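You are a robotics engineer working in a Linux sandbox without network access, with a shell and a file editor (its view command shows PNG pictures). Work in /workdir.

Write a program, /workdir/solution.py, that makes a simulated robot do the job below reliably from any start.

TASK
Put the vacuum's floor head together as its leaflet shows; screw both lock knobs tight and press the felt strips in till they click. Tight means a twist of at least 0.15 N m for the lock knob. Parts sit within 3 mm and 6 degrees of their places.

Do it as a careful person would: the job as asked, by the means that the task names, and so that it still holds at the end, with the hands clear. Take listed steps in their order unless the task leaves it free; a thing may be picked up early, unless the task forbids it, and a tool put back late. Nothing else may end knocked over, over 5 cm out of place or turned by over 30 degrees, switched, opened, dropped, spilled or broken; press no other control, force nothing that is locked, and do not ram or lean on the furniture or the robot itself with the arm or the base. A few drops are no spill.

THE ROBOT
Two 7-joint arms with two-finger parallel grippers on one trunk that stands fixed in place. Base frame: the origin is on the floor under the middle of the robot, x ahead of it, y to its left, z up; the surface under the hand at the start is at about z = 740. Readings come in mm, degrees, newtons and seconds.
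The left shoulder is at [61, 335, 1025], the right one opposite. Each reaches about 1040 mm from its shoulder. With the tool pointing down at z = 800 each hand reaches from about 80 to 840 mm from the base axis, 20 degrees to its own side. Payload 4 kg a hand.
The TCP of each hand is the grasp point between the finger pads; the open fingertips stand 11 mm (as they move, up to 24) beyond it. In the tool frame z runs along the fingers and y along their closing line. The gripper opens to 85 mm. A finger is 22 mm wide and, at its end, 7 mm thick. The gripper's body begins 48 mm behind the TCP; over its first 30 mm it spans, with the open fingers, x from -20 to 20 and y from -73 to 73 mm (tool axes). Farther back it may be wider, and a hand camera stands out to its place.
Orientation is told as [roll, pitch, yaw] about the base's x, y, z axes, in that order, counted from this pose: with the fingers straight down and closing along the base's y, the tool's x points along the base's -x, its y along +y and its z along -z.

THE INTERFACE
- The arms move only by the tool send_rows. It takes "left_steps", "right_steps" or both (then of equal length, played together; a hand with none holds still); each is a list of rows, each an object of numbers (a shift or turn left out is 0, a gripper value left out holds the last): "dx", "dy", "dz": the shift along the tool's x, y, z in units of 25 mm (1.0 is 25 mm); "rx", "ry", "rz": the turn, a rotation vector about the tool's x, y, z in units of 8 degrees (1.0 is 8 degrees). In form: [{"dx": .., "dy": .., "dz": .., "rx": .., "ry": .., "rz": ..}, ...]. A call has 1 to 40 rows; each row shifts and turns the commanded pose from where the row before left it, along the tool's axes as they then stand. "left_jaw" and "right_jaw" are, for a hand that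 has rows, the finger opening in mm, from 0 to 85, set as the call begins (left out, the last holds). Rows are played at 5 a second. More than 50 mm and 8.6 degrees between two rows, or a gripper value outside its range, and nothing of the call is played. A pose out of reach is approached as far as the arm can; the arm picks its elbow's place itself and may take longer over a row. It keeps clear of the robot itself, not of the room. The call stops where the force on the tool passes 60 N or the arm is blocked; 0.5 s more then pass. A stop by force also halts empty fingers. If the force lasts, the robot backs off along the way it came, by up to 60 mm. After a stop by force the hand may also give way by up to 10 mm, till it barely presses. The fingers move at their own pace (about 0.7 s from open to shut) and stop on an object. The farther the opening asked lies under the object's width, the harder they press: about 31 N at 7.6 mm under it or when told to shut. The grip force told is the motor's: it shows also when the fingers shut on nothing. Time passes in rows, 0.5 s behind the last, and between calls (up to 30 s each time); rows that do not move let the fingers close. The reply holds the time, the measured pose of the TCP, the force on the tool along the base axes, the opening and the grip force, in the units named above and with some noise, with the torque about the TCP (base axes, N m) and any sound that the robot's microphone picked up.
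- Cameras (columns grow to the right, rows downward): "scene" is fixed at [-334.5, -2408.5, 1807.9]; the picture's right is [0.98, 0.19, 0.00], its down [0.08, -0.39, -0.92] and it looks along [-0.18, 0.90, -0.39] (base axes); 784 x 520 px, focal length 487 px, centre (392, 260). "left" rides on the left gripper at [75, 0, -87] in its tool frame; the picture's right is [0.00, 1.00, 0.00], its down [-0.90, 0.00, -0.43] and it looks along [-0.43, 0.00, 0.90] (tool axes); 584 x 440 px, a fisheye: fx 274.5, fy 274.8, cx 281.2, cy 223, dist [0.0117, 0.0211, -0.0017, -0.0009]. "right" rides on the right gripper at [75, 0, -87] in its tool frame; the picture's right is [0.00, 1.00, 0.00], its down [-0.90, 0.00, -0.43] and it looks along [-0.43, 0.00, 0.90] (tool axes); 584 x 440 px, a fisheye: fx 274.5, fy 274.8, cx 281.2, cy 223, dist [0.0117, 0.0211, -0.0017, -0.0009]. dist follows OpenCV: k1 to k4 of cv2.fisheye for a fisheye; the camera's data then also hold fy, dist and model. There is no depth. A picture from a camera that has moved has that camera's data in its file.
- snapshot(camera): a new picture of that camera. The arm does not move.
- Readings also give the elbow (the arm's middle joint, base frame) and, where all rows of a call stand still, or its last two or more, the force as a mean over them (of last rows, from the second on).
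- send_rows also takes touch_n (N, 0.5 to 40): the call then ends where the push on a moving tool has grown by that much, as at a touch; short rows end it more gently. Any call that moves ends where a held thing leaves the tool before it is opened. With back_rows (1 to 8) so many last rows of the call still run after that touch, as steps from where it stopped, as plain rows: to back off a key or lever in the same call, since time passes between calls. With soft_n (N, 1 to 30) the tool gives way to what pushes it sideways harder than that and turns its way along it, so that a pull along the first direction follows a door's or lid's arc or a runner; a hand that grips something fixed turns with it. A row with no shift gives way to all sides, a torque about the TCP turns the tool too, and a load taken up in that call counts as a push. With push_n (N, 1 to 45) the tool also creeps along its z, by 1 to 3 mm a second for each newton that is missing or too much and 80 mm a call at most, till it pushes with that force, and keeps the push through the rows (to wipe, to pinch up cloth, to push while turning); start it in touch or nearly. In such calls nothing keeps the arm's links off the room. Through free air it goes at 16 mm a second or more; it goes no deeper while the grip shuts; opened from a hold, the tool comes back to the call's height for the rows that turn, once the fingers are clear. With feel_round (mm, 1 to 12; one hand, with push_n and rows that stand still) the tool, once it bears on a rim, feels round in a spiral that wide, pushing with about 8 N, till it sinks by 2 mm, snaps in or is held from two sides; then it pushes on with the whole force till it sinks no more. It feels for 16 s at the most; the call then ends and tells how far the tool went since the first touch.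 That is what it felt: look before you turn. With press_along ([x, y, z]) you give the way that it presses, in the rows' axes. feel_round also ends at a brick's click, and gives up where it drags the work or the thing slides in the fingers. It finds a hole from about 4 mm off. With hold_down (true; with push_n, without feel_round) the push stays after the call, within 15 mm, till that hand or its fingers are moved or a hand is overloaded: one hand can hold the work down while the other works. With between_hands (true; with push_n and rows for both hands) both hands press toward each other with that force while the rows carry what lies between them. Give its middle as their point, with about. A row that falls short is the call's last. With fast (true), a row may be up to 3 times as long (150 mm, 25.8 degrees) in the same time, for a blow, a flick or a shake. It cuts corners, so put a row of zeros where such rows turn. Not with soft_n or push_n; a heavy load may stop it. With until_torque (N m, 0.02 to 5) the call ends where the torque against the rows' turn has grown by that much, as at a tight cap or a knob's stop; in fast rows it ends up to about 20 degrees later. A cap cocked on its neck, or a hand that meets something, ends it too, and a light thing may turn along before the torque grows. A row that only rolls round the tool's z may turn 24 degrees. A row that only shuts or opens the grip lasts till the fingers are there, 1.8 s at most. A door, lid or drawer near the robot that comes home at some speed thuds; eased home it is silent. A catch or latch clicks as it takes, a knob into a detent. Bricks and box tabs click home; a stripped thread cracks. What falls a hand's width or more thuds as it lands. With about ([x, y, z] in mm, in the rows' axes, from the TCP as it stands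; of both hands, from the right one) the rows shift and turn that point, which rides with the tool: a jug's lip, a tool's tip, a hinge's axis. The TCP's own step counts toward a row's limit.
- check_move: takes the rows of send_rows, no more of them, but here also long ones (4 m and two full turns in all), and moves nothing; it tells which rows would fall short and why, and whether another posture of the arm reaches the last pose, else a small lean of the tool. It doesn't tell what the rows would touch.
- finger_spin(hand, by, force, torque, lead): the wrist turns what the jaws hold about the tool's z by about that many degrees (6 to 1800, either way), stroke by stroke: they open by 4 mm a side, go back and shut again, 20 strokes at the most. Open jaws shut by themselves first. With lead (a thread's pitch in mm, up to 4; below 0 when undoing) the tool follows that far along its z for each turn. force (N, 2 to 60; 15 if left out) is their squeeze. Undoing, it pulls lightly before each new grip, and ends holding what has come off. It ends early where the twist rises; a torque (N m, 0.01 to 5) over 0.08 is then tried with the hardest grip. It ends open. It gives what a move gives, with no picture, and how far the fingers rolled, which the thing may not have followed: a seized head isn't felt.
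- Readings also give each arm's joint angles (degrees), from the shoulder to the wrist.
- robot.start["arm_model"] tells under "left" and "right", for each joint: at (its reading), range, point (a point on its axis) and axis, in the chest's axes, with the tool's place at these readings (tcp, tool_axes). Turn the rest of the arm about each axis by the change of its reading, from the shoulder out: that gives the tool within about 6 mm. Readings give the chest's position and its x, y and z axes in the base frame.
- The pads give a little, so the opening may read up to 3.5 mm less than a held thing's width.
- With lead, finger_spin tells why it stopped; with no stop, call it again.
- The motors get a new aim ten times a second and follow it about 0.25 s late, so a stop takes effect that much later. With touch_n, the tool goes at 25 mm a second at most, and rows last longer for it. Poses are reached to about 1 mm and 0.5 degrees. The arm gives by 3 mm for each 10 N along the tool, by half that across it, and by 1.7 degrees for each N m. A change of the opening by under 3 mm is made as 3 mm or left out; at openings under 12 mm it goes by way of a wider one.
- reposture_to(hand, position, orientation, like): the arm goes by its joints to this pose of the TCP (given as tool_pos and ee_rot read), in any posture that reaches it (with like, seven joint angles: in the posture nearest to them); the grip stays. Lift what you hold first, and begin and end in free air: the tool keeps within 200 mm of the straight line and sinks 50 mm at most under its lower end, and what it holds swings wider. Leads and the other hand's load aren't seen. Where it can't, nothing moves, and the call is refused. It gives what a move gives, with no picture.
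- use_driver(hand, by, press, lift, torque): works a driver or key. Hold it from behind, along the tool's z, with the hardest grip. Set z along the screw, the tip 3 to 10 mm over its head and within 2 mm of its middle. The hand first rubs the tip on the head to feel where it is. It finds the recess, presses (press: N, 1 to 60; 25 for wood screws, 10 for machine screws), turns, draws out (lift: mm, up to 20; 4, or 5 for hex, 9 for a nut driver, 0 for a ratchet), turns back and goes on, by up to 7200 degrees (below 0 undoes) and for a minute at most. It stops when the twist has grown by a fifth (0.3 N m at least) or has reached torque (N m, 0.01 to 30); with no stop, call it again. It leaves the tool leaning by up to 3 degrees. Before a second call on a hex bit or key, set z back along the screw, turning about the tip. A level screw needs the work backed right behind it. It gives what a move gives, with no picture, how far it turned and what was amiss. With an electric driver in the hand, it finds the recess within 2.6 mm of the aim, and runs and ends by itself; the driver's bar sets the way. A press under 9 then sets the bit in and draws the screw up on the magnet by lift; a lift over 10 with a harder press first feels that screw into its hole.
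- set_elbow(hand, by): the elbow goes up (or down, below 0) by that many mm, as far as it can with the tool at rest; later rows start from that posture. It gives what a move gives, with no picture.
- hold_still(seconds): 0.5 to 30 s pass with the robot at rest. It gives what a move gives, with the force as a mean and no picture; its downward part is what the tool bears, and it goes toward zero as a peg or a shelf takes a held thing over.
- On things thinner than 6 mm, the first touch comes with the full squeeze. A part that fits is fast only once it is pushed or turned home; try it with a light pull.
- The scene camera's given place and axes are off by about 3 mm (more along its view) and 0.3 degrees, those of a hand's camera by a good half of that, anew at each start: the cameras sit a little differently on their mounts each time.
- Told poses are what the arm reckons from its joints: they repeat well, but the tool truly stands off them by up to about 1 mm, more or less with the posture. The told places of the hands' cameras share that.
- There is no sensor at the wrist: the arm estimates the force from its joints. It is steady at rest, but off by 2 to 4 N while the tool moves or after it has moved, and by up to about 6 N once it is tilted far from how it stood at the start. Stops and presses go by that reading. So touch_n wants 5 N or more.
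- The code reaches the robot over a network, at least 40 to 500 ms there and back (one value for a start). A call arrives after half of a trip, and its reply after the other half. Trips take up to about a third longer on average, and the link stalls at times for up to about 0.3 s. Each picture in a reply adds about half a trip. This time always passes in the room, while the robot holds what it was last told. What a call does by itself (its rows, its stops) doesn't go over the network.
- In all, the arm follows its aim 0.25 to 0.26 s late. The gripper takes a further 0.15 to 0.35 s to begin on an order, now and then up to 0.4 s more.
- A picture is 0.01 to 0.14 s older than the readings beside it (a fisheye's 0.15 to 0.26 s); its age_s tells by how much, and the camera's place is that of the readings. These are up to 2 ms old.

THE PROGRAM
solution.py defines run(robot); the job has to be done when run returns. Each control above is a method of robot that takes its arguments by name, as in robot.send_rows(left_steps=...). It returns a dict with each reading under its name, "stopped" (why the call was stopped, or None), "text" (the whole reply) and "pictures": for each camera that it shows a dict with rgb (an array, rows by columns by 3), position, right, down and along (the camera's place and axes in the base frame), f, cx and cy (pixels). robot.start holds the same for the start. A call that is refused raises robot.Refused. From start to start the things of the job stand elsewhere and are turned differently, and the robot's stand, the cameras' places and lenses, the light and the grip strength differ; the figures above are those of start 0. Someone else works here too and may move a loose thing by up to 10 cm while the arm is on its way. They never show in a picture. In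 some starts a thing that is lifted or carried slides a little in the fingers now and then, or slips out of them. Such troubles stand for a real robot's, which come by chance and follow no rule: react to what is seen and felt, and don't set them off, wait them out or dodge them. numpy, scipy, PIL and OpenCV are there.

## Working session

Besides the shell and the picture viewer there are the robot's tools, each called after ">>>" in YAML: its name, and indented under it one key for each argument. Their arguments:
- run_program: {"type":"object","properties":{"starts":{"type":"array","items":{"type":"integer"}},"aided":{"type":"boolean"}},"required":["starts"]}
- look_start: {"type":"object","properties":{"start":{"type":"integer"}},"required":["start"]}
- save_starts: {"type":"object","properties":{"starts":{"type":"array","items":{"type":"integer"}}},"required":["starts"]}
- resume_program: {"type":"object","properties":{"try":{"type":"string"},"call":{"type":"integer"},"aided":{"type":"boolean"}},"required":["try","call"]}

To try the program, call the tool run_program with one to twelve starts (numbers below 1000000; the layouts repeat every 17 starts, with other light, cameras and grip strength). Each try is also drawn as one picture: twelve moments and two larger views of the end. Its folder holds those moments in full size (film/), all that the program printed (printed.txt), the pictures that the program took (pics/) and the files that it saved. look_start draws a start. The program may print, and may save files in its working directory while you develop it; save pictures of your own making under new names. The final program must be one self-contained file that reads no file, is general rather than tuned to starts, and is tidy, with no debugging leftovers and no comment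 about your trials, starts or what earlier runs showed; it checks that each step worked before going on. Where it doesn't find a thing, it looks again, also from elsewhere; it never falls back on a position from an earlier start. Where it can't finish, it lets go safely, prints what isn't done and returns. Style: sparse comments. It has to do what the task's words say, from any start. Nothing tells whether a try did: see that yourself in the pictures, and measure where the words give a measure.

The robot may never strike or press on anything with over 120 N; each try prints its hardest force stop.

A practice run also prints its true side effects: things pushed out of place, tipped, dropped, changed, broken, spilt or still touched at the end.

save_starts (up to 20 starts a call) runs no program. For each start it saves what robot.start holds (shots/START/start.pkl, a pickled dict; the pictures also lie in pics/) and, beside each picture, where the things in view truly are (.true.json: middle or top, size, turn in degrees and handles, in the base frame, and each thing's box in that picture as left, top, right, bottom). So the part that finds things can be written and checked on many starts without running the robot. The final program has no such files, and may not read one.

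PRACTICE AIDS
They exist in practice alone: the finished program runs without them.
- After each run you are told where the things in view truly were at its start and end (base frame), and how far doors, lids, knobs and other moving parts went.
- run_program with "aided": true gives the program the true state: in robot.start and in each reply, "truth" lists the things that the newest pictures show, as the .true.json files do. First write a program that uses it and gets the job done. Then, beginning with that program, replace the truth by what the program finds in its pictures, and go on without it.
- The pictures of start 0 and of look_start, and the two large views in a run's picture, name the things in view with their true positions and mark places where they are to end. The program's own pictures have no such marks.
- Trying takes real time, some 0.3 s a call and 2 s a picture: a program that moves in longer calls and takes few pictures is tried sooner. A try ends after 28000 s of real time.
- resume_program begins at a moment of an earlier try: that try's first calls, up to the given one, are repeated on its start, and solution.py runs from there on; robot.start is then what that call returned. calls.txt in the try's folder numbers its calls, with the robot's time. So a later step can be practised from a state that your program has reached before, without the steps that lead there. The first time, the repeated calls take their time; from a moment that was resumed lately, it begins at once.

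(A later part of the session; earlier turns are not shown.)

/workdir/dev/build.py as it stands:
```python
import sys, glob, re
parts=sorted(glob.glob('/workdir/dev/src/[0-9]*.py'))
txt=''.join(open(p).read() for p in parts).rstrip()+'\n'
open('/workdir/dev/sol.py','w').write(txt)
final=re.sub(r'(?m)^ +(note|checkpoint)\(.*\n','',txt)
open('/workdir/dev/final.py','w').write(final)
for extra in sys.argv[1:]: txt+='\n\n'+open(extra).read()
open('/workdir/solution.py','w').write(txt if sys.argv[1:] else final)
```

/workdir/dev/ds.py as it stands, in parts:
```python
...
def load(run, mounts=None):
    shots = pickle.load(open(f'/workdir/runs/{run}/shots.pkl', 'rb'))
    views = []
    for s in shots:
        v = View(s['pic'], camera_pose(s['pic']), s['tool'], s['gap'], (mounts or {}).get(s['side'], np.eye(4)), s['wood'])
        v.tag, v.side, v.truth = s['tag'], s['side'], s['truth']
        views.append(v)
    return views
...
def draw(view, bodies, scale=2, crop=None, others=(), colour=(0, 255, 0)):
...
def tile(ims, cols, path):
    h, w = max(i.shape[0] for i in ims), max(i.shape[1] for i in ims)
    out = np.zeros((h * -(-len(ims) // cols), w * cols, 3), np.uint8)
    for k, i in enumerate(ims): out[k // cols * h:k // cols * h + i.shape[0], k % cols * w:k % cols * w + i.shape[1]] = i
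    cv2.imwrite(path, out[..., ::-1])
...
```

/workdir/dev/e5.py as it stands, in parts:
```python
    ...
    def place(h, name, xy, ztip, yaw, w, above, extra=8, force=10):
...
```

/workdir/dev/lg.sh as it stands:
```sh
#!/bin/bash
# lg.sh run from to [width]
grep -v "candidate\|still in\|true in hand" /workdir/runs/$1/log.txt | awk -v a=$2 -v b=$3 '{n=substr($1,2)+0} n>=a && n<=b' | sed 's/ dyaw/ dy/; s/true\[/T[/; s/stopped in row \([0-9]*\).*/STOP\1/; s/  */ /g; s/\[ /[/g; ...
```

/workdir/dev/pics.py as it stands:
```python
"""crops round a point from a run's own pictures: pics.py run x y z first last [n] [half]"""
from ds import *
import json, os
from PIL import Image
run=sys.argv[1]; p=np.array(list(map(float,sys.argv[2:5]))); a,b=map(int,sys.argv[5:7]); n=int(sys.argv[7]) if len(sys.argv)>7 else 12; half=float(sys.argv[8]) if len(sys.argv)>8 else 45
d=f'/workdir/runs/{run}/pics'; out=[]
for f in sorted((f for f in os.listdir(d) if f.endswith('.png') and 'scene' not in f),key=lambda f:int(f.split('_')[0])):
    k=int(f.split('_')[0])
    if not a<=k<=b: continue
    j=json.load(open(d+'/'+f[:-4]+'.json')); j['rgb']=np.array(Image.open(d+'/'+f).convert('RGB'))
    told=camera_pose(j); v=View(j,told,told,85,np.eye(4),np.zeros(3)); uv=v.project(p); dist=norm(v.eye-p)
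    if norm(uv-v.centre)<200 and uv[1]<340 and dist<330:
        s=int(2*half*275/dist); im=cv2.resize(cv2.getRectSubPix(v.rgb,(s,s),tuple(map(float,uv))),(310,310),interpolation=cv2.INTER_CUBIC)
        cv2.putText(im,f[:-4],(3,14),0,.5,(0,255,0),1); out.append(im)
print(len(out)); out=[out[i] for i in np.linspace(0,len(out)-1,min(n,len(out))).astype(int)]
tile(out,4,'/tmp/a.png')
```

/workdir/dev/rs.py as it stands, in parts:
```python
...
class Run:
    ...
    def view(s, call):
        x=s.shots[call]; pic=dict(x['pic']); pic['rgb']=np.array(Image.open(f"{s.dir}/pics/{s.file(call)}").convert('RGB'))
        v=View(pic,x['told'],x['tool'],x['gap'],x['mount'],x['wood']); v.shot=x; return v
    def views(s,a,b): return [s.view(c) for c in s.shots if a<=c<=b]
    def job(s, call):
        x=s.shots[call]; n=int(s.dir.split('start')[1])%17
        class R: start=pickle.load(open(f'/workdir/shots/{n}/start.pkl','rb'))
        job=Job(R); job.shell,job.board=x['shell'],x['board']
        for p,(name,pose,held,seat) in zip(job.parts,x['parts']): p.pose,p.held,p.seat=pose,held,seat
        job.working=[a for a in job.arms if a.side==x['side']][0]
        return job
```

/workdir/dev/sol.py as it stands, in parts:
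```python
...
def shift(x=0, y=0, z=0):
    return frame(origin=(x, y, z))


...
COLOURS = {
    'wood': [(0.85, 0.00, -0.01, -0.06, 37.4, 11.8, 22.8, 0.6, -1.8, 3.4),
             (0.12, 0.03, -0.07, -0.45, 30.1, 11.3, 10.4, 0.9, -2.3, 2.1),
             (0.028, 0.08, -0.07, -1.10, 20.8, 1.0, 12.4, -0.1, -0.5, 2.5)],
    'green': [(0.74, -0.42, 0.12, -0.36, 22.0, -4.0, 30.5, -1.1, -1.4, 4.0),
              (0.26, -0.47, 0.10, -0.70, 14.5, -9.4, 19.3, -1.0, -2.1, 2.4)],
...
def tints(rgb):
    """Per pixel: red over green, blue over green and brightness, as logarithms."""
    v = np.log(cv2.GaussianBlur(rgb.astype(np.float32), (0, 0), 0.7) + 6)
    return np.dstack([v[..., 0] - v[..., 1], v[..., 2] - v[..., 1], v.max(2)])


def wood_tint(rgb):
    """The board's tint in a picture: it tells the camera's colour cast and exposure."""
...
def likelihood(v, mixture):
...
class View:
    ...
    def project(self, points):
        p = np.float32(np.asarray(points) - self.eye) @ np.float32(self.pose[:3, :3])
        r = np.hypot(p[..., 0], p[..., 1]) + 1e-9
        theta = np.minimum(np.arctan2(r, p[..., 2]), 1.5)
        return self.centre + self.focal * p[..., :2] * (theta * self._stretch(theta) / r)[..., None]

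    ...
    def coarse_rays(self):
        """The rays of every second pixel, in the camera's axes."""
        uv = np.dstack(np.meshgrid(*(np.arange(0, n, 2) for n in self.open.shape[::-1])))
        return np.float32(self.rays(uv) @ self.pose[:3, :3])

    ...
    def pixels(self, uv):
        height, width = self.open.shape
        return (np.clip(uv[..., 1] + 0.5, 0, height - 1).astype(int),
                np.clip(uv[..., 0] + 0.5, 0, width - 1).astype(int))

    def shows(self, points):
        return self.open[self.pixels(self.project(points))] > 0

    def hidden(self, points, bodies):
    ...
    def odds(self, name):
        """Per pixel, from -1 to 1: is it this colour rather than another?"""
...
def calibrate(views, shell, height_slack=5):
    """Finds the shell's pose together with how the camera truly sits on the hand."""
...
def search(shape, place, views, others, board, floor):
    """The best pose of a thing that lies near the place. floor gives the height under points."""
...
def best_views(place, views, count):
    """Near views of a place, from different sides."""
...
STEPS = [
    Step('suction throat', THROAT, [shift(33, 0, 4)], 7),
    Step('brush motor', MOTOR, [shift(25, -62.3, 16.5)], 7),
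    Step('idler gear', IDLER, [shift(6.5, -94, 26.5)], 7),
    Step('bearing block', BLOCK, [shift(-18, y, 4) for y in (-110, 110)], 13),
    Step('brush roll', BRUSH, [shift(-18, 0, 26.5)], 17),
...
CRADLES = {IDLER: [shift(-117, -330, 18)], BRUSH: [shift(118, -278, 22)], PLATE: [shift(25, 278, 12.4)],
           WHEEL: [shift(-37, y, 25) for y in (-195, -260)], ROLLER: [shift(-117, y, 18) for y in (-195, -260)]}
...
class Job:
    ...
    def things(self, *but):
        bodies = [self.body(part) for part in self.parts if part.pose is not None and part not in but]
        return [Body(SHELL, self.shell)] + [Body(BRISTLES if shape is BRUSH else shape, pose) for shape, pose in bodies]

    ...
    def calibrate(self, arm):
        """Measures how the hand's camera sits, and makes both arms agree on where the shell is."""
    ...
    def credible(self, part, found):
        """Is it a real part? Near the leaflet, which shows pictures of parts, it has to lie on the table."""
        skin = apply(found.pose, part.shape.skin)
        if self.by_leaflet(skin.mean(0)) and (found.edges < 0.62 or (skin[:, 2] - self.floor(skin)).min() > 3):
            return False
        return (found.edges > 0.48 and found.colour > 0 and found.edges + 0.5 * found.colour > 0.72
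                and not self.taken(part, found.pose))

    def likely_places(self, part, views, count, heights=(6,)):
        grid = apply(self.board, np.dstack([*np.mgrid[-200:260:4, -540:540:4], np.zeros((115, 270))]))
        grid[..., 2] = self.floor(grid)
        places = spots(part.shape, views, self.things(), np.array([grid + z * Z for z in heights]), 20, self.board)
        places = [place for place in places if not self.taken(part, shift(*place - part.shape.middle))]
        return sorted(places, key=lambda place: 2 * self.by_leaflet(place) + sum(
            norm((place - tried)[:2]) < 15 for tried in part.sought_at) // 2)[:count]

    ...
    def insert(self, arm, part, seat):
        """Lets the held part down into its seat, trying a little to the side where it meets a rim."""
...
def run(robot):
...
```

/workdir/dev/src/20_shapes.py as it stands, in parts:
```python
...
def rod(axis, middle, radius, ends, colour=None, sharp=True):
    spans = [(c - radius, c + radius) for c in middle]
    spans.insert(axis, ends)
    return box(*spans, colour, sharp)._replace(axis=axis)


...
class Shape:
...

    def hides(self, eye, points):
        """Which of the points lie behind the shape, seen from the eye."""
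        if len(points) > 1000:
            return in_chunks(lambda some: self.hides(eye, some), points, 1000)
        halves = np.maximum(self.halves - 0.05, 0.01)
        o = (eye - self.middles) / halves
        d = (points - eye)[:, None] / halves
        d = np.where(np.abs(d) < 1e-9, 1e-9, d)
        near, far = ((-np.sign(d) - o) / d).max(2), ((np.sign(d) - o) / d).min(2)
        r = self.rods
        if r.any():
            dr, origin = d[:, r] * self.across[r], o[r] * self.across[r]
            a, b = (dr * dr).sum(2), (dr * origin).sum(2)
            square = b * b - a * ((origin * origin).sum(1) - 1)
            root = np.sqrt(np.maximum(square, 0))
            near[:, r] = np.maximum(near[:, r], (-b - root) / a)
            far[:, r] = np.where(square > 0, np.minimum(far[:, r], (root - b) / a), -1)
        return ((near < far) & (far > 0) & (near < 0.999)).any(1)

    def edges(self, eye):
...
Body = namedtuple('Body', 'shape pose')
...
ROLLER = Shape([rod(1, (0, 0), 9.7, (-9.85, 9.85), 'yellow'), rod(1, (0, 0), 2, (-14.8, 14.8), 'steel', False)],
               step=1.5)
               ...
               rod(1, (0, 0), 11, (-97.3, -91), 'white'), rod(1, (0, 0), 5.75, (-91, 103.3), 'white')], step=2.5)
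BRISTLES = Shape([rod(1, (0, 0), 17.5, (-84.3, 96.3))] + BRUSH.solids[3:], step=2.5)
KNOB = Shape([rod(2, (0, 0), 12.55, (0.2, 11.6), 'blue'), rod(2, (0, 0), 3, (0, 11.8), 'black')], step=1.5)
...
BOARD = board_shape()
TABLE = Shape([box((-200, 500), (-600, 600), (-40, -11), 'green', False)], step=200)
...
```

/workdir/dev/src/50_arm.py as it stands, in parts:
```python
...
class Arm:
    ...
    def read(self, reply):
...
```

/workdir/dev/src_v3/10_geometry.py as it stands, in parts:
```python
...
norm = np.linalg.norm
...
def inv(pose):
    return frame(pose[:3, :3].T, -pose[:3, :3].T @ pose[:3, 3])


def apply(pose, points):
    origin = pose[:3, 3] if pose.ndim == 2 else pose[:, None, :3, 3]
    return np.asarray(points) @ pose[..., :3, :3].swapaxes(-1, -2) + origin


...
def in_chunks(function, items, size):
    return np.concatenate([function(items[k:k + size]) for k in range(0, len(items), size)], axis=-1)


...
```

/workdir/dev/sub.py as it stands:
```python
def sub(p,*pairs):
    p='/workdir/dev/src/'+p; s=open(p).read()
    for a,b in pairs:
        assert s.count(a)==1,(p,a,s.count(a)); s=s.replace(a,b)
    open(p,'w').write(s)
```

View /tmp/a.png

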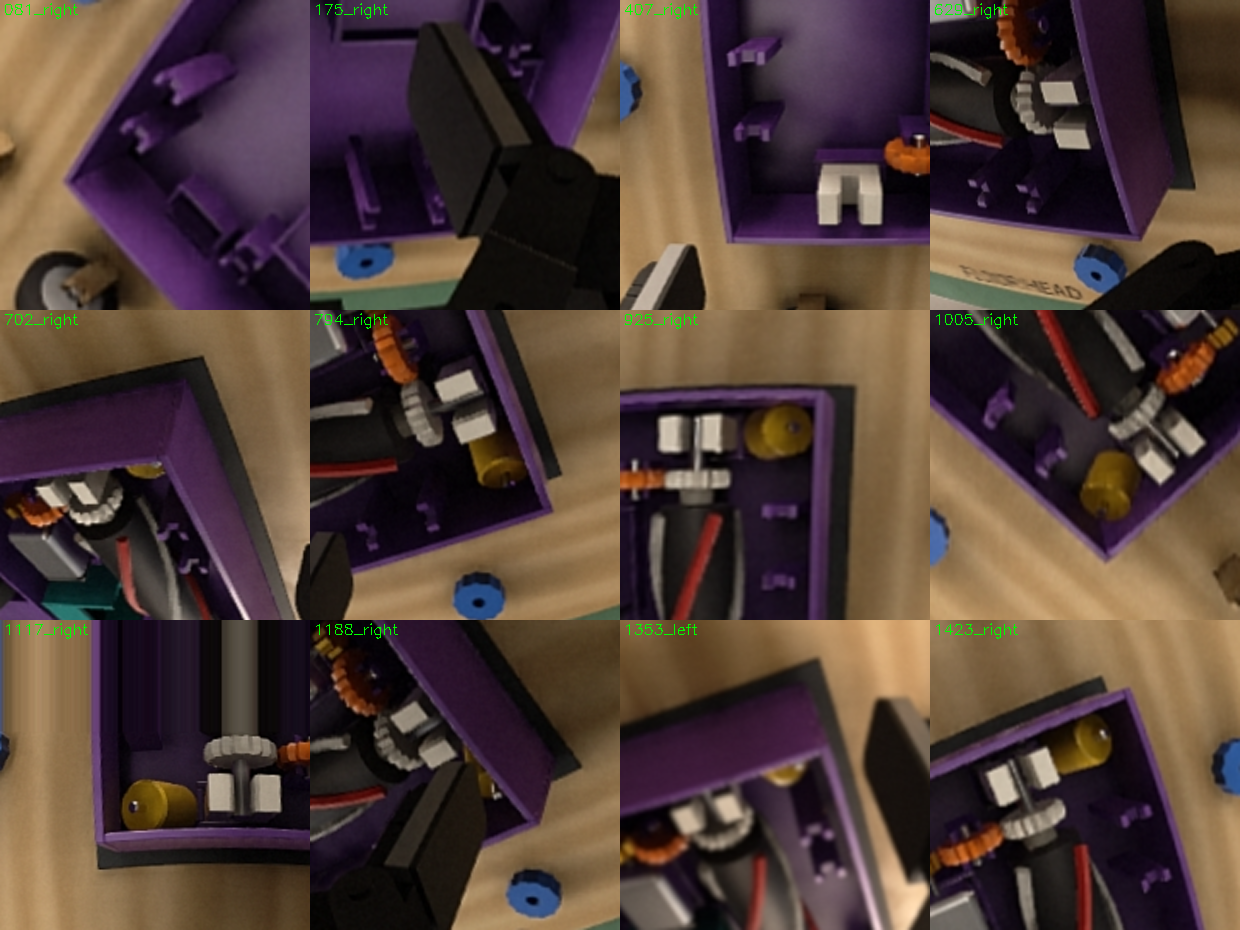

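```bash
cd /workdir/dev; cp final.py final_v021.py; cp -r src src_v4; echo "MOST_GOES = 6" > /tmp/e_stop.py; python3 build.py e_log.py /tmp/e_stop.py; cat t_mc.py
```

```text
from t_state import *
import glob
def settle(job,part,pose,rng):
    shape=BRISTLES if part.shape is BRUSH else part.shape
    bodies=job.things(part)+[Body(BOARD,job.board),Body(TABLE,job.board)]
    pts=np.vstack([shape.edge_points[::max(1,len(shape.edge_points)//120)],shape.skin[::max(1,len(shape.skin)//150)]])
    c=apply(pose,shape.middle)
    near=[]
    for s,p in bodies:
        cl=apply(inv(p),c); keep=[so for so in s.solids if norm(np.maximum(np.maximum(so.lo-cl,cl-so.hi),0)[:2])<shape.radius+35]
        if keep:
            t=Shape.__new__(Shape); lo,hi=np.array([k.lo for k in keep]),np.array([k.hi for k in keep]); t.middles,t.halves=(lo+hi)/2,(hi-lo)/2
            ax=np.array([k.axis for k in keep]); t.rods=ax>=0; t.across=(np.arange(3)!=ax[:,None])&t.rods[:,None]
            sp=apply(p,s.surface); near.append((t,inv(p),sp[norm((sp-c)[:,:2],axis=1)<shape.radius+35]))
    def free(P):
        w=apply(P,pts); m=apply(P,shape.middle)
        for t,b,sp in near:
            if t.distance(apply(b,w)).min()<0: return False
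            q=sp[norm(sp-m,axis=1)<shape.radius]
            if len(q) and shape.distance(apply(inv(P),q)).min()<-0.3: return False
        return True
    while free(shift(z=-2)@pose): pose=shift(z=-2)@pose
    for k in range(900):
        s=3*0.1**(k/900)*rng.uniform(.2,1); v=rng.standard_normal(6)*s*np.r_[.7,.7,.5,[60/shape.radius]*3]; v[2]=-abs(v[2])
        m=shift(*apply(pose,shape.middle)); P=m@twist(v)@inv(m)@pose
        if free(P): pose=P
    return pose
def trial(path,where,seed):
    rng=np.random.default_rng(seed); job=restore(path); part,seat=job.next_go()
    xy=(rng.uniform(-70,120),rng.uniform(-130,130)) if where=='shell' else (rng.uniform(-190,170),rng.choice([-1,1])*rng.uniform(100,440))
    if where=='seat': xy=seat[:2,3]+rng.normal(0,15,2)
    R=Rotation.random(random_state=seed).as_matrix() if not part.shape.large else turn(Z,rng.uniform(0,360))[:3,:3]
    pose=job.shell@frame(R,(*xy,100))@shift(*-part.shape.middle)
    part.pose=upright(part.shape,settle(job,part,pose,rng)); first=part.pose; out=[]; t0=time.time()
    for k in range(5):
        try: plan,direct=job.plan(part,seat)
        except Trouble: out.append('NONE'); break
        out.append('%s%.0f/%.0f:%.0f'%('D' if direct else 's' if plan.hold.square else 'p',plan.hold.width,tilt(plan.pick),angle(plan.target[:3,2],Z)))
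        if direct: break
        P=plan.target
        if part.shape in (FELT,BLOCK,MOTOR,THROAT): P=swing(P[:3,:3]@top_side(P),Z)@P
        if not part.shape.large: P=put_at(part.shape,shift(*apply(plan.target,part.shape.middle)[:2],job.board[2,3]-2)[None],P)[0]
        part.pose=upright(part.shape,P)
    print(part.name,where,seed,apply(inv(job.shell)@first,part.shape.middle).round(),first[2,:3].round(1),' '.join(out),'%.0fs'%(time.time()-t0),flush=True)
if __name__=='__main__':
    n=int(sys.argv[2])
    for call in sys.argv[3:]:
        for seed in range(n): trial('/workdir/runs/014_start56/state_%s.pkl'%call,sys.argv[1],seed)
```

>>> run_program:
  starts: [110]
  aided: true

```text
start 110: the program ran to its end; ended at 1441 s after 814 calls; force stops 0; side effects: none; picture: runs/022_start110/film.png
truly, at the start (base frame, mm): bearing block middle [255.0, 440.0, 751.0], turned 83.0 degrees; front roller middle [332.0, -135.0, 769.0], turned -90.0 degrees; rear wheel middle [412.0, -135.0, 776.0], turned -90.0 degrees; bearing block middle [343.0, 172.0, 766.0], turned -154.0 degrees; front roller middle [332.0, -200.0, 769.0], turned -90.0 degrees; rear wheel middle [412.0, -200.0, 776.0], turned -90.0 degrees; brush motor middle [303.0, -369.0, 754.0], turned -62.0 degrees; idler gear middle [332.0, -270.0, 769.0], turned -90.0 degrees; brush roll middle [567.0, -218.0, 773.0], turned -90.0 degrees; suction throat middle [495.0, -218.0, 766.0], turned 33.0 degrees; sole plate middle [501.0, 338.0, 769.0], turned -90.0 degrees; lock knob middle [330.0, -14.0, 755.0], turned 91.0 degrees; felt strip middle [314.0, 271.0, 754.0], turned -179.0 degrees; lock knob middle [423.0, -342.0, 755.0], turned 85.0 degrees; felt strip middle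 [301.0, 324.0, 754.0], turned 21.0 degrees; floor head shell middle [490.0, 60.0, 778.0], turned -90.0 degrees
truly, at the end (base frame, mm): bearing block middle [431.0, 170.0, 772.0], turned 90.0 degrees; rear wheel middle [503.0, 82.0, 798.0], turned 180.0 degrees; bearing block middle [431.0, -51.0, 772.0], turned -90.0 degrees; front roller middle [332.0, -200.0, 769.0], turned -90.0 degrees; rear wheel middle [539.0, 21.0, 786.0], turned -90.0 degrees; brush motor middle [475.0, -11.0, 778.0], turned -90.0 degrees; idler gear middle [456.0, -35.0, 778.0], turned -90.0 degrees; brush roll middle [431.0, 59.0, 778.0], turned -90.0 degrees; suction throat middle [482.0, 59.0, 772.0], turned -90.0 degrees; sole plate middle [501.0, 338.0, 769.0], turned -90.0 degrees; felt strip middle [314.0, 271.0, 754.0], turned -179.0 degrees; lock knob middle [423.0, -342.0, 755.0], turned 85.0 degrees; felt strip middle [301.0, 324.0, 754.0], turned 21.0 degrees; new impeller middle [539.0, -720.0, 752.0], turned -90.0 degrees
Trying again: the right hand did not get there: stopped in row 13 (right hand): the held thing left the tool; the commanded pose is now the measured one
Trying again: the rear wheel was not found
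Trying again: the rear wheel was not found
Stopped: the rear wheel could not be put in. Not done: rear wheel, front roller, front roller, sole plate, lock knob, lock knob, felt strip, felt strip
```

```bash
cd /workdir/dev; n=$(grep -m1 TROUBLE ../runs/022_start110/log.txt | cut -d' ' -f1 | tr -d '#'); echo $n; bash lg.sh 022_start110 $((n-12)) 900 190; python3 pics.py 022_start110 503 82 798 $((n+25)) 2000 8 70
```

```text
515
#503 before grip rear wheel @[411.1 -135.5 775.8] y-0.3 err[-0.93 -0.48 -0.19] dy -0.3 tilt 0/15 T[412, -135, 776] 0.85 0.84 2144.27 [0.49 0.39]
#509 at grip [-0.14 -0.09 -0.14 -0.01 0.1 0.23] None
#510 gripped 13.90 22.30 [-0.14 0.11 -0.14 -0.11 0.1 0.23]
#512 in hand rear wheel @[411. -136.4 776.2] y0.1 err[-0.96 -0.42 0.22] dy 0.1 tilt 0/15 T[412, -136, 776] [-0.21 -0.26 0.] 0.86
#515 stop STOP13
#515 TROUBLE the right hand did not get there: STOP13
#515 ==== UPSET rear wheel real 831
#530 hunt at rear wheel @[528.4 127.4 772.8] y0.0 err[25.35 45.4 -25.19] dy -90.0 tilt 0/91 T[503, 82, 798]
#542 searched rear wheel @[527.9 142.1 765.4] y88.0 err[24.93 60.14 -32.63] dy -2.0 tilt 9/91 T[503, 82, 798] (0.36 0.09 1439.89)
#542 hunt at rear wheel @[523.7 -4.6 772.8] y0.0 err[-15.32 -25.58 -13.19] dy 0.0 tilt 0/15 T[539, 21, 786]
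#554 searched rear wheel @[541.8 -5.7 764.7] y-1.4 err[2.79 -26.67 -21.34] dy -1.4 tilt 23/15 T[539, 21, 786] (0.22 0.20 956.12)
#554 hunt at rear wheel @[440.4 127.8 794.8] y0.0 err[-62.64 45.85 -3.19] dy -90.0 tilt 0/91 T[503, 82, 798]
#566 searched rear wheel @[431. 121.2 770.3] y72.2 err[-72.05 39.15 -27.7] dy -17.8 tilt 12/91 T[503, 82, 798] (-0.94 0.51 3304.59)
#615 hunt at rear wheel @[436.7 203.9 770.8] y0.0 err[-66.26 121.86 -27.19] dy -90.0 tilt 0/91 T[503, 82, 798]
#628 searched rear wheel @[468. 197.2 764.8] y-0.3 err[-34.98 115.22 -33.18] dy 89.7 tilt 0/91 T[503, 82, 798] (-0.08 0.26 879.25)
#628 hunt at rear wheel @[551.7 -8.7 756.8] y0.0 err[12.66 -29.72 -29.19] dy 0.0 tilt 0/15 T[539, 21, 786]
#640 searched rear wheel @[522.2 -16.9 749.4] y86.0 err[-16.79 -37.88 -36.61] dy 86.0 tilt 0/15 T[539, 21, 786] (0.32 0.13 1312.86)
#640 hunt at rear wheel @[539.6 -24.7 772.8] y0.0 err[0.58 -45.66 -13.19] dy 0.0 tilt 0/15 T[539, 21, 786]
#652 searched rear wheel @[543.9 -5.2 758.1] y-1.4 err[4.9 -26.17 -27.87] dy -1.4 tilt 24/15 T[539, 21, 786] (0.26 0.15 852.00)
#652 hunt at rear wheel @[536.4 143.4 772.8] y0.0 err[33.44 61.36 -25.19] dy -90.0 tilt 0/91 T[503, 82, 798]
#664 searched rear wheel @[527.9 139.3 759.6] y-89.7 err[24.93 57.32 -38.37] dy 0.3 tilt 7/91 T[503, 82, 798] (0.34 0.15 1649.96)
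#664 TROUBLE the rear wheel was not found
#664 ==== UPSET rear wheel real 1071
#678 hunt at rear wheel @[528.3 123.4 772.8] y0.0 err[25.33 41.4 -25.19] dy -90.0 tilt 0/91 T[503, 82, 798]
#690 searched rear wheel @[532.7 135.2 752.] y89.8 err[29.69 53.19 -45.96] dy -0.2 tilt 19/91 T[503, 82, 798] (0.40 0.20 2557.46)
#690 hunt at rear wheel @[523.7 -4.6 772.8] y0.0 err[-15.32 -25.58 -13.19] dy 0.0 tilt 0/15 T[539, 21, 786]
#702 searched rear wheel @[518.9 -13.7 774.] y-87.8 err[-20.1 -34.69 -11.98] dy -87.8 tilt 0/15 T[539, 21, 786] (-0.03 0.20 -23.67)
#702 hunt at rear wheel @[440.4 127.8 794.8] y0.0 err[-62.64 45.85 -3.19] dy -90.0 tilt 0/91 T[503, 82, 798]
#714 searched rear wheel @[430.9 123.1 769.3] y77.4 err[-72.09 41.11 -28.72] dy -12.6 tilt 15/91 T[503, 82, 798] (-0.82 0.62 3097.39)
#764 hunt at rear wheel @[523.4 -60.6 756.8] y0.0 err[-15.6 -81.58 -29.19] dy 0.0 tilt 0/15 T[539, 21, 786]
#776 searched rear wheel @[527.4 -35.6 753.4] y-90.0 err[-11.62 -56.63 -32.59] dy -90.0 tilt 0/15 T[539, 21, 786] (0.77 0.14 4995.02)
#776 hunt at rear wheel @[535.6 -24.6 772.8] y0.0 err[-3.42 -45.64 -13.19] dy 0.0 tilt 0/15 T[539, 21, 786]
#788 searched rear wheel @[527.3 -20.6 758.6] y88.3 err[-11.74 -41.59 -27.36] dy 88.3 tilt 2/15 T[539, 21, 786] (0.62 0.20 4099.74)
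#788 hunt at rear wheel @[456.7 195.8 754.8] y0.0 err[-46.3 113.76 -43.19] dy -90.0 tilt 0/91 T[503, 82, 798]
#801 searched rear wheel @[490.8 197.4 749.4] y0.8 err[-12.2 115.39 -48.56] dy -89.2 tilt 0/91 T[503, 82, 798] (0.13 0.19 1128.68)
#801 hunt at rear wheel @[524.6 179.4 756.8] y0.0 err[21.62 97.42 -41.19] dy -90.0 tilt 0/91 T[503, 82, 798]
#813 searched rear wheel @[520.4 160. 762.3] y-88.4 err[17.37 77.99 -35.68] dy 1.6 tilt 7/91 T[503, 82, 798] (0.05 0.18 42.30)
#813 TROUBLE the rear wheel was not found
#814 END real 1307
45
```

View /tmp/a.png

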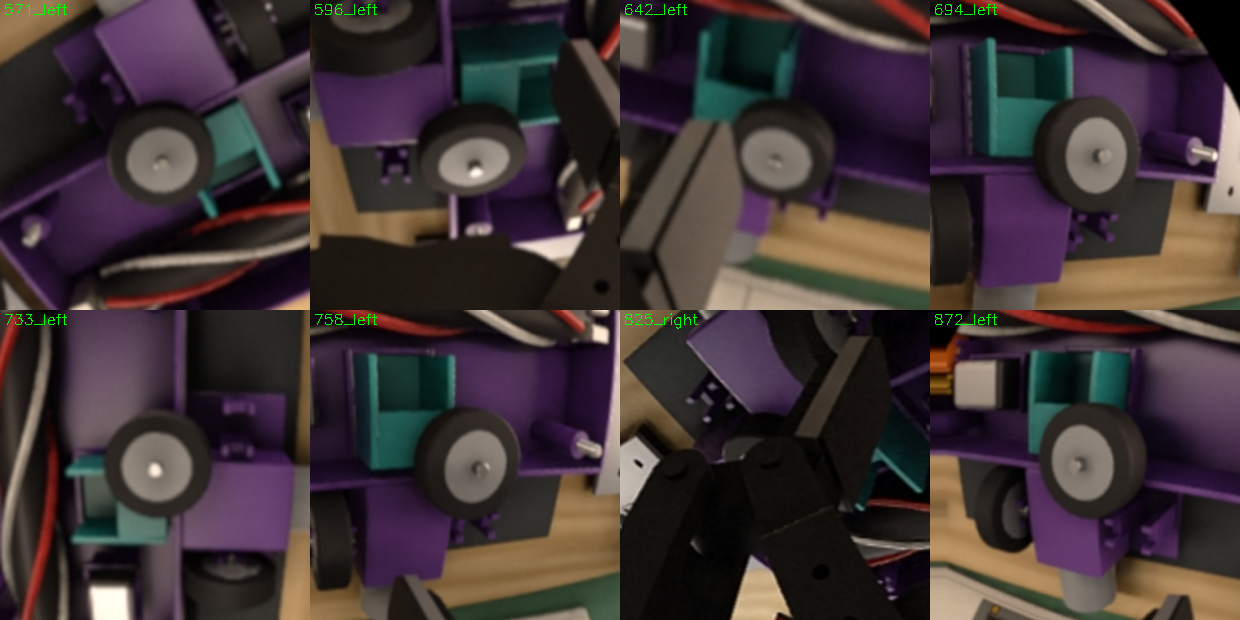

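```bash
cd /workdir/dev; python3 - <<'EOF'
from sub import sub
sub('20_shapes.py',
("BRISTLES = Shape([rod(1, (0, 0), 17.5, (-84.3, 96.3))]","BRISTLES = Shape([rod(1, (0, 0), 17.5, (-84.3, 96.3), 'brush')]"))
sub('10_geometry.py',
('''    def hides(self, eye, points):
        """Which of the points lie behind the shape, seen from the eye."""
        if len(points) > 1000:
            return in_chunks(lambda some: self.hides(eye, some), points, 1000)
''','''    def hides(self, eye, points):
        """Which of the points lie behind the shape, seen from the eye."""
        return self.entries(eye, points).min(0) < 0.999

    def entries(self, eye, points):
        """Per solid and point: at what share of the way from the eye the line of sight enters the solid."""
        if len(points) > 1000:
            return in_chunks(lambda some: self.entries(eye, some), points, 1000)
'''),
("        return ((near < far) & (far > 0) & (near < 0.999)).any(1)\n","        return np.where((near < far) & (far > 0), near, np.inf).T\n"))
EOF
python3 build.py e_log.py; cat > t_lost.py <<'EOF'
from rs import *
def expected(view,bodies):
    rays=(view.coarse_rays@view.pose[:3,:3].T).reshape(-1,3)
    depth,colours=np.full(len(rays),np.inf),np.full(len(rays),'','U6')
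    for shape,pose in bodies:
        eye,local=apply(inv(pose),view.eye),rays@pose[:3,:3]
        near=np.flatnonzero(norm(np.cross(local,shape.middle-eye),axis=1)<shape.radius)
        entries=shape.entries(eye,eye+local[near])
        first=entries.min(0)<depth[near]
        depth[near[first]]=entries.min(0)[first]
        colours[near[first]]=np.array([s.colour or '' for s in shape.solids])[entries.argmin(0)[first]]
    return colours.reshape(view.coarse_rays.shape[:2])
if __name__=='__main__':
    r=Run('022_start110'); job=r.job(530); vs=r.views(516,530); ims=[]
    bodies=job.things()+[Body(BOARD,job.board),Body(TABLE,job.board)]
    for v in vs:
        t0=time.time(); e=expected(v,bodies); print(time.time()-t0)
        t=(tints(v.rgb)-v.wood).astype(np.float32)[::2,::2].copy()
        fits={c:likelihood(t,m) for c,m in COLOURS.items()}
        back=sum(f*(e==c) for c,f in fits.items())
        g=lambda a: np.dstack([np.uint8(127+127*a*v.open[::2,::2])]*3)
        ims+=[v.rgb[::2,::2],g(v.odds('black')[::2,::2]),g(np.minimum(v.odds('black')[::2,::2],np.tanh(np.log(fits['black']/(back+.01))/3))),g(np.minimum(v.odds('grey')[::2,::2],np.tanh(np.log(fits['grey']/(back+.01))/3)))]
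    tile(ims,4,'/tmp/a.png')
EOF
python3 t_lost.py
```

```text
Traceback (most recent call last):
  File "<stdin>", line 4, in <module>
  File "/workdir/dev/sub.py", line 4, in sub
    assert s.count(a)==1,(p,a,s.count(a)); s=s.replace(a,b)
           ^^^^^^^^^^^^^
AssertionError: ('/workdir/dev/src/10_geometry.py', '    def hides(self, eye, points):\n        """Which of the points lie behind the shape, seen from the eye."""\n        if len(points) > 1000:\n            return in_chunks(lambda some: self.hides(eye, some), points, 1000)\n', 0)
Traceback (most recent call last):
  File "/workdir/dev/t_lost.py", line 17, in <module>
    t0=time.time(); e=expected(v,bodies); print(time.time()-t0)
                      ~~~~~~~~^^^^^^^^^^
  File "/workdir/dev/t_lost.py", line 8, in expected
    entries=shape.entries(eye,eye+local[near])
            ^^^^^^^^^^^^^
AttributeError: 'Shape' object has no attribute 'entries'
```

View /tmp/a.png

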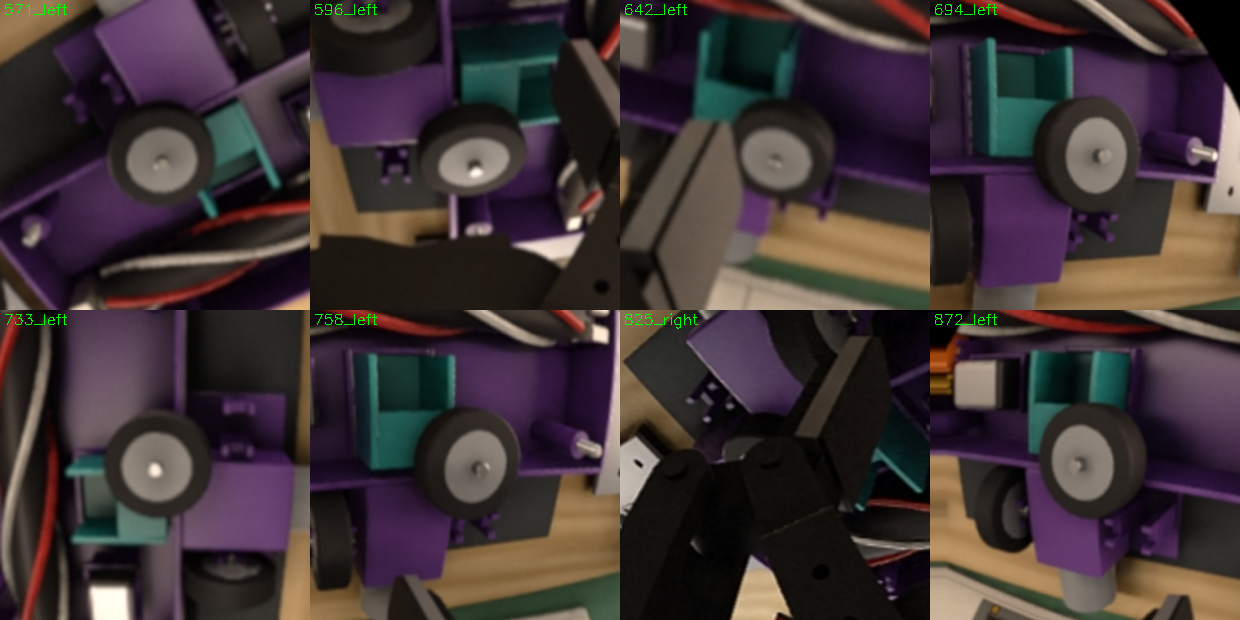

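```bash
cd /workdir/dev; python3 - <<'EOF'
from sub import sub
sub('20_shapes.py',
('''    def hides(self, eye, points):
        """Which of the points lie behind the shape, seen from the eye."""
        if len(points) > 1000:
            return in_chunks(lambda some: self.hides(eye, some), points, 1000)
''','''    def hides(self, eye, points):
        """Which of the points lie behind the shape, seen from the eye."""
        return self.entries(eye, points).min(0) < 0.999

    def entries(self, eye, points):
        """Per solid and point: at what share of the way from the eye the line of sight enters the solid."""
        if len(points) > 1000:
            return in_chunks(lambda some: self.entries(eye, some), points, 1000)
'''),
("        return ((near < far) & (far > 0) & (near < 0.999)).any(1)\n","        return np.where((near < far) & (far > 0), near, np.inf).T\n"))
EOF
python3 build.py e_log.py; python3 t_lost.py
```

```text
0.5895802974700928
0.5673692226409912
0.5744235515594482
```

View /tmp/a.png

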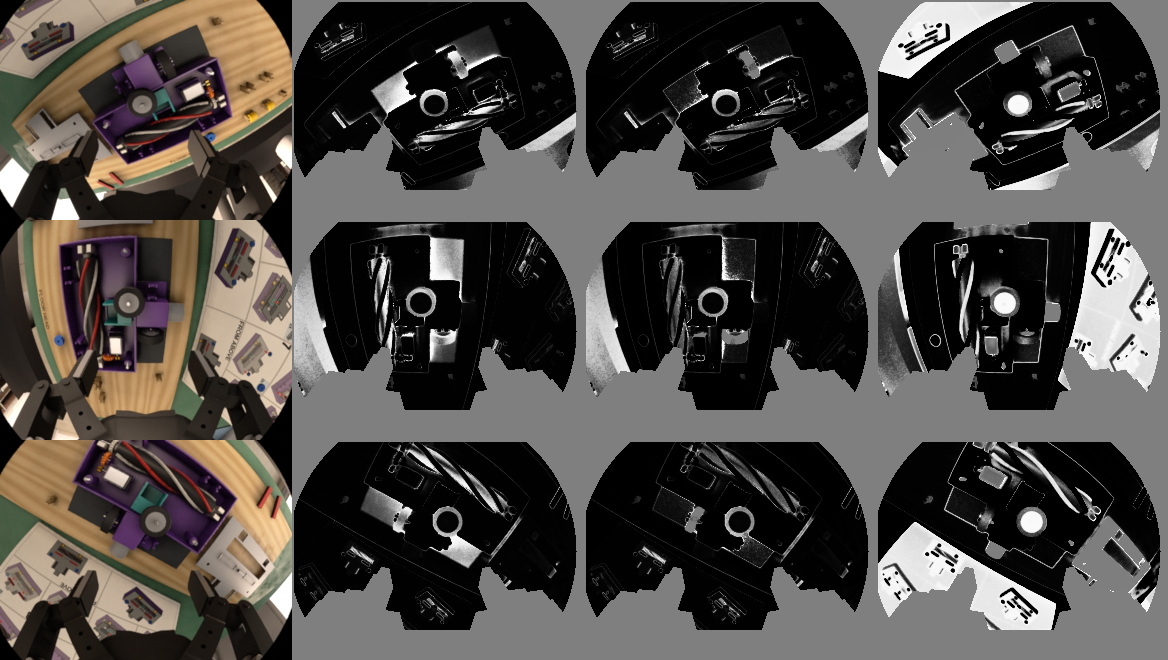

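```bash
cd /workdir/dev; cat > rp.py <<'EOF'
"""views of a run made without the logger"""
from ds import *
import json, os
from PIL import Image
sol.note=lambda *a: None
class Plain:
    def __init__(s,run,shell):
        s.d=f'/workdir/runs/{run}/pics'; n=int(run.split('start')[1])%17
        class R: start=pickle.load(open(f'/workdir/shots/{n}/start.pkl','rb'))
        s.job=Job(R); s.arms={a.side:a for a in s.job.arms}
        s.files={int(f.split('_')[0]):f for f in os.listdir(s.d) if f.endswith('.png') and 'scene' not in f and not f.startswith('000')}
        ks=sorted(s.files); snaps=[k for k in ks]
        for side,a in s.arms.items():
            a.wood=wood_tint(np.array(Image.open(f'{s.d}/000_{side}.png').convert('RGB')))
            vs=[s.view(k) for k in ks if side in s.files[k]][:6]
            sh,a.mount,sup=calibrate(vs,shell,.1); a.offset=(shell-sh)[:3,3]; print(side,sup,a.offset)
        s.job.shell=s.job.board=shell
    def view(s,k):
        f=s.files[k]; j=json.load(open(s.d+'/'+f[:-4]+'.json')); j['rgb']=np.array(Image.open(s.d+'/'+f).convert('RGB'))
        side='left' if 'left' in f else 'right'; a=s.arms[side]; a.gap=85
        return a.view({'pictures':{side:j}})
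EOF
cat > /tmp/t.py <<'EOF'
import sys; sys.path.insert(0,'/workdir/dev')
from rp import *
r=Plain('021_start110',shift(449,60,751)); job=r.job
for p,seat in zip(job.parts[:8],[s for st in STEPS for s in st.seats]): p.seat=seat; p.pose=job.shell@seat
part=job.parts[8]; place=np.array([404.,-52,768])
ks=[k for k in sorted(r.files) if 690<k<800]; print(ks)
for k in ks:
    v=r.view(k)
    if v.shows(place[None])[0] and not v.hidden(place[None]+5*Z,job.things())[0]:
        px=v.pixels(v.project(place[None]+5*Z)); print(k,'%.0f'%norm(v.eye-place),(tints(v.rgb)-v.wood)[px][0],[(c,float(v.odds(c)[px][0].round(2))) for c in ('yellow','brass','orange')])
vs=[r.view(k) for k in ks[:4]]
print(job.likely_places(part,vs,3,(6,22,40)))
near=best_views(place,[r.view(k) for k in ks],3)
f=search(ROLLER,place,near,job.things(),job.board,job.floor); print(f.pose,f[1:],job.credible(part,f))
EOF
python3 /tmp/t.py
```

```text
left 0.6258569761623797 [ 0.99  0.15 -0.01]
right 0.7900449279969696 [-0.24  0.6  -0.03]
[693, 698, 702, 708, 712, 716, 722, 726, 730, 737, 741, 745, 749, 753, 758, 765, 769, 773, 777, 781, 785, 789, 794, 798]
693 171 [ 0.05 -0.79 -0.27] [('yellow', 0.9900000095367432), ('brass', 0.9900000095367432), ('orange', -0.9900000095367432)]
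698 170 [ 0.13 -1.47 -0.48] [('yellow', 0.9800000190734863), ('brass', 0.9800000190734863), ('orange', -0.9900000095367432)]
708 195 [ 0.1  -1.18 -0.18] [('yellow', 0.9900000095367432), ('brass', 0.9900000095367432), ('orange', -0.9900000095367432)]
716 224 [ 0.06  0.27 -0.68] [('yellow', 0.20999999344348907), ('brass', -0.3199999928474426), ('orange', -0.7599999904632568)]
737 303 [ 0.05 -1.11  0.24] [('yellow', 0.9900000095367432), ('brass', 0.9800000190734863), ('orange', -0.9900000095367432)]
745 530 [ 0.21 -0.07 -0.16] [('yellow', -0.9900000095367432), ('brass', -0.7799999713897705), ('orange', 0.6299999952316284)]
758 317 [ 0.07 -1.3  -0.04] [('yellow', 0.9900000095367432), ('brass', 0.9800000190734863), ('orange', -0.9900000095367432)]
765 272 [ 0.1  -1.67 -0.34] [('yellow', 0.9800000190734863), ('brass', 0.9200000166893005), ('orange', -0.9900000095367432)]
785 280 [ 0.08 -1.12 -0.3 ] [('yellow', 0.9900000095367432), ('brass', 0.9800000190734863), ('orange', -0.9900000095367432)]
789 170 [ 0.16 -1.41 -0.51] [('yellow', 0.9800000190734863), ('brass', 0.9800000190734863), ('orange', -0.9900000095367432)]
794 172 [ 0.15 -1.   -0.53] [('yellow', 0.9800000190734863), ('brass', 0.9900000095367432), ('orange', -0.9900000095367432)]
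[array([ 333., -136.,  771.]), array([405., -48., 777.]), array([ 565., -108.,  755.])]
[[  0.09   0.53   0.84 404.82]
 [ -1.     0.05   0.08 -51.85]
 [  0.    -0.85   0.53 768.58]
 [  0.     0.     0.     1.  ]] (np.float64(0.28905273804732284), np.float64(0.7815451606495759), np.float64(1312.3969259289925)) True
```

```bash
cd /workdir/dev; python3 - <<'EOF'
import re
s=open('/tmp/t.py').read().split("ks=[k for")[0]
s+='''
job.parts[9].pose=job.board@CRADLES[ROLLER][0]
ks=[k for k in sorted(r.files) if 600<k<1000]
near=[k for k in ks if norm(r.view(k).eye-place)<200]; print(near)
import itertools
ims=[]
for trio in [(693,698,702),(789,794,798)]:
  vs=[r.view(k) for k in trio]
  for pl in (np.array([405.,-48,777]),np.array([405.,-52,761])):
    f=search(ROLLER,pl,vs,job.things(),job.board,job.floor); print(trio,apply(f.pose,(0,0,0)),f.pose[:3,1],np.array(f[1:]),job.credible(part,f))
  ims+=[draw(v,[Body(ROLLER,f.pose)],3,100,job.things()) for v in vs]
tile(ims,3,'/tmp/a.png')
'''
open('/tmp/t.py','w').write(s)
EOF
python3 /tmp/t.py
```

```text
left 0.6258569761623797 [ 0.99  0.15 -0.01]
right 0.7900449279969696 [-0.24  0.6  -0.03]
[614, 619, 629, 657, 693, 698, 702, 708, 789, 794, 798, 804, 887, 978, 986]
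(693, 698, 702) [404.53 -52.06 768.05] [ 0.53  0.04 -0.85] [  0.11   0.81 557.08] True
(693, 698, 702) [404.6  -52.05 768.1 ] [ 0.53  0.04 -0.85] [  0.12   0.81 543.27] True
(789, 794, 798) [404.65 -52.03 768.6 ] [ 0.6   0.05 -0.8 ] [  0.08   0.76 304.51] True
(789, 794, 798) [403.74 -51.4  770.87] [0.38 0.55 0.74] [  0.18   0.56 745.95] False
```

View /tmp/a.png

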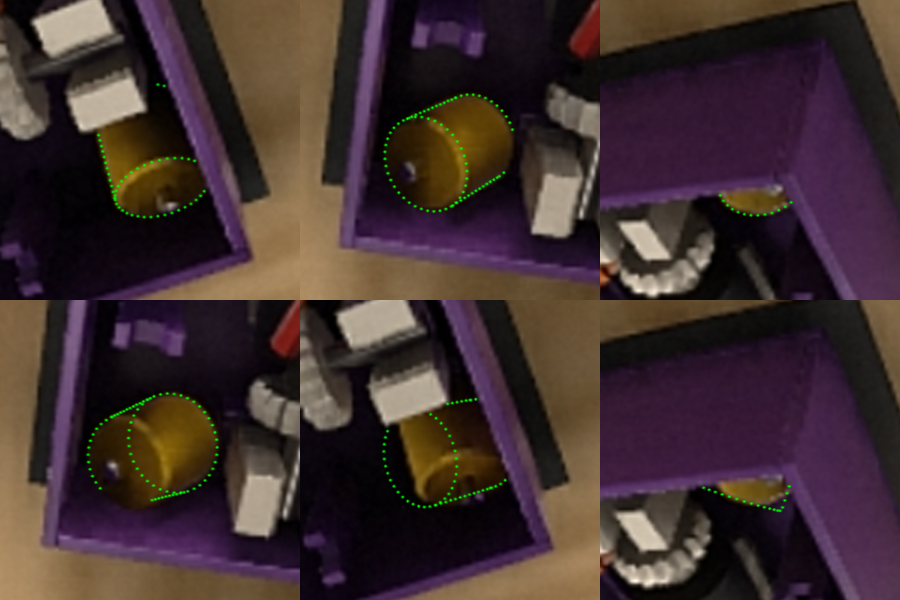

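```bash
cd /workdir/runs; python3 - <<'EOF'
import glob,re
n=0
for d in sorted(glob.glob('01[3489]_*')+glob.glob('02[02]_*')):
    try: L=open(d+'/log.txt').read().split('\n')
    except: continue
    n+=1
    sh=None
    for i,l in enumerate(L):
        m=re.search(r'calibrated left.*@\[ *(\S+) +(\S+)',l)
        if m: sh=float(m[1]),float(m[2])
        if 'TROUBLE' in l and ('left the tool' in l or 'slipped' in l or 'shifted' in l):
            name=next((re.search(r'in hand (\w+ \w+)',x)[1] for x in L[i::-1] if re.search(r' in hand \w+ \w+ @',x)),'?')
            nxt=[x for x in L[i:i+40] if ('searched' in x or 'refined' in x) and name in x]
            m=nxt and re.search(r'tilt \d+/(\d+) true\[(.*?)\]',nxt[0])
            c=[float(v) for v in m[2].split(',')] if m else None
            print(d,name,l.split('TROUBLE')[1][-95:-55] if 'left the' in l else l[-25:],c and (round(c[0]-sh[0]),round(c[1]-sh[1]),c[2]-751),m and m[1])
print(n,'runs')
EOF
```

```text
014_start53 brush motor in row 7 (right hand): the held thing le (46, -337, 8.0) 0
014_start57 suction throat hroat slipped in the hand (16, -369, 15.0) 0
014_start57 sole plate in row 16 (left hand): the held thing le None []
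014_start59 brush motor in row 4 (right hand): the held thing le (18, -337, 8.0) 0
014_start59 brush motor in row 5 (right hand): the held thing le (14, -335, 8.0) 0
014_start64 bearing block n row 20 (right hand): the held thing le (-87, 135, 15.0) 0
014_start66 suction throat in row 5 (right hand): the held thing le (-104, 93, 15.0) 0
014_start66 brush motor motor slipped in the hand (-39, -374, 8.0) 0
018_start68 felt strip n row 16 (right hand): the held thing le (-129, 212, 3.0) 0
018_start76 idler gear in row 14 (left hand): the held thing le (-54, -174, 6.0) 68
018_start76 bearing block block slipped in the hand (-84, 309, 9.0) 90
018_start76 lock knob in row 8 (right hand): the held thing le (-12, -341, 4.0) 0
019_start71 brush motor in row 4 (right hand): the held thing le (-135, -140, 8.0) 0
019_start82 brush roll in row 5 (right hand): the held thing le (118, -278, 22.0) 15
019_start83 brush roll in row 5 (right hand): the held thing le (41, -297, 15.0) 28
020_start87 lock knob  in row 4 (left hand): the held thing le (-138, -95, 4.0) 0
022_start110 rear wheel n row 13 (right hand): the held thing le (55, 22, 47.0) 91
41 runs
```

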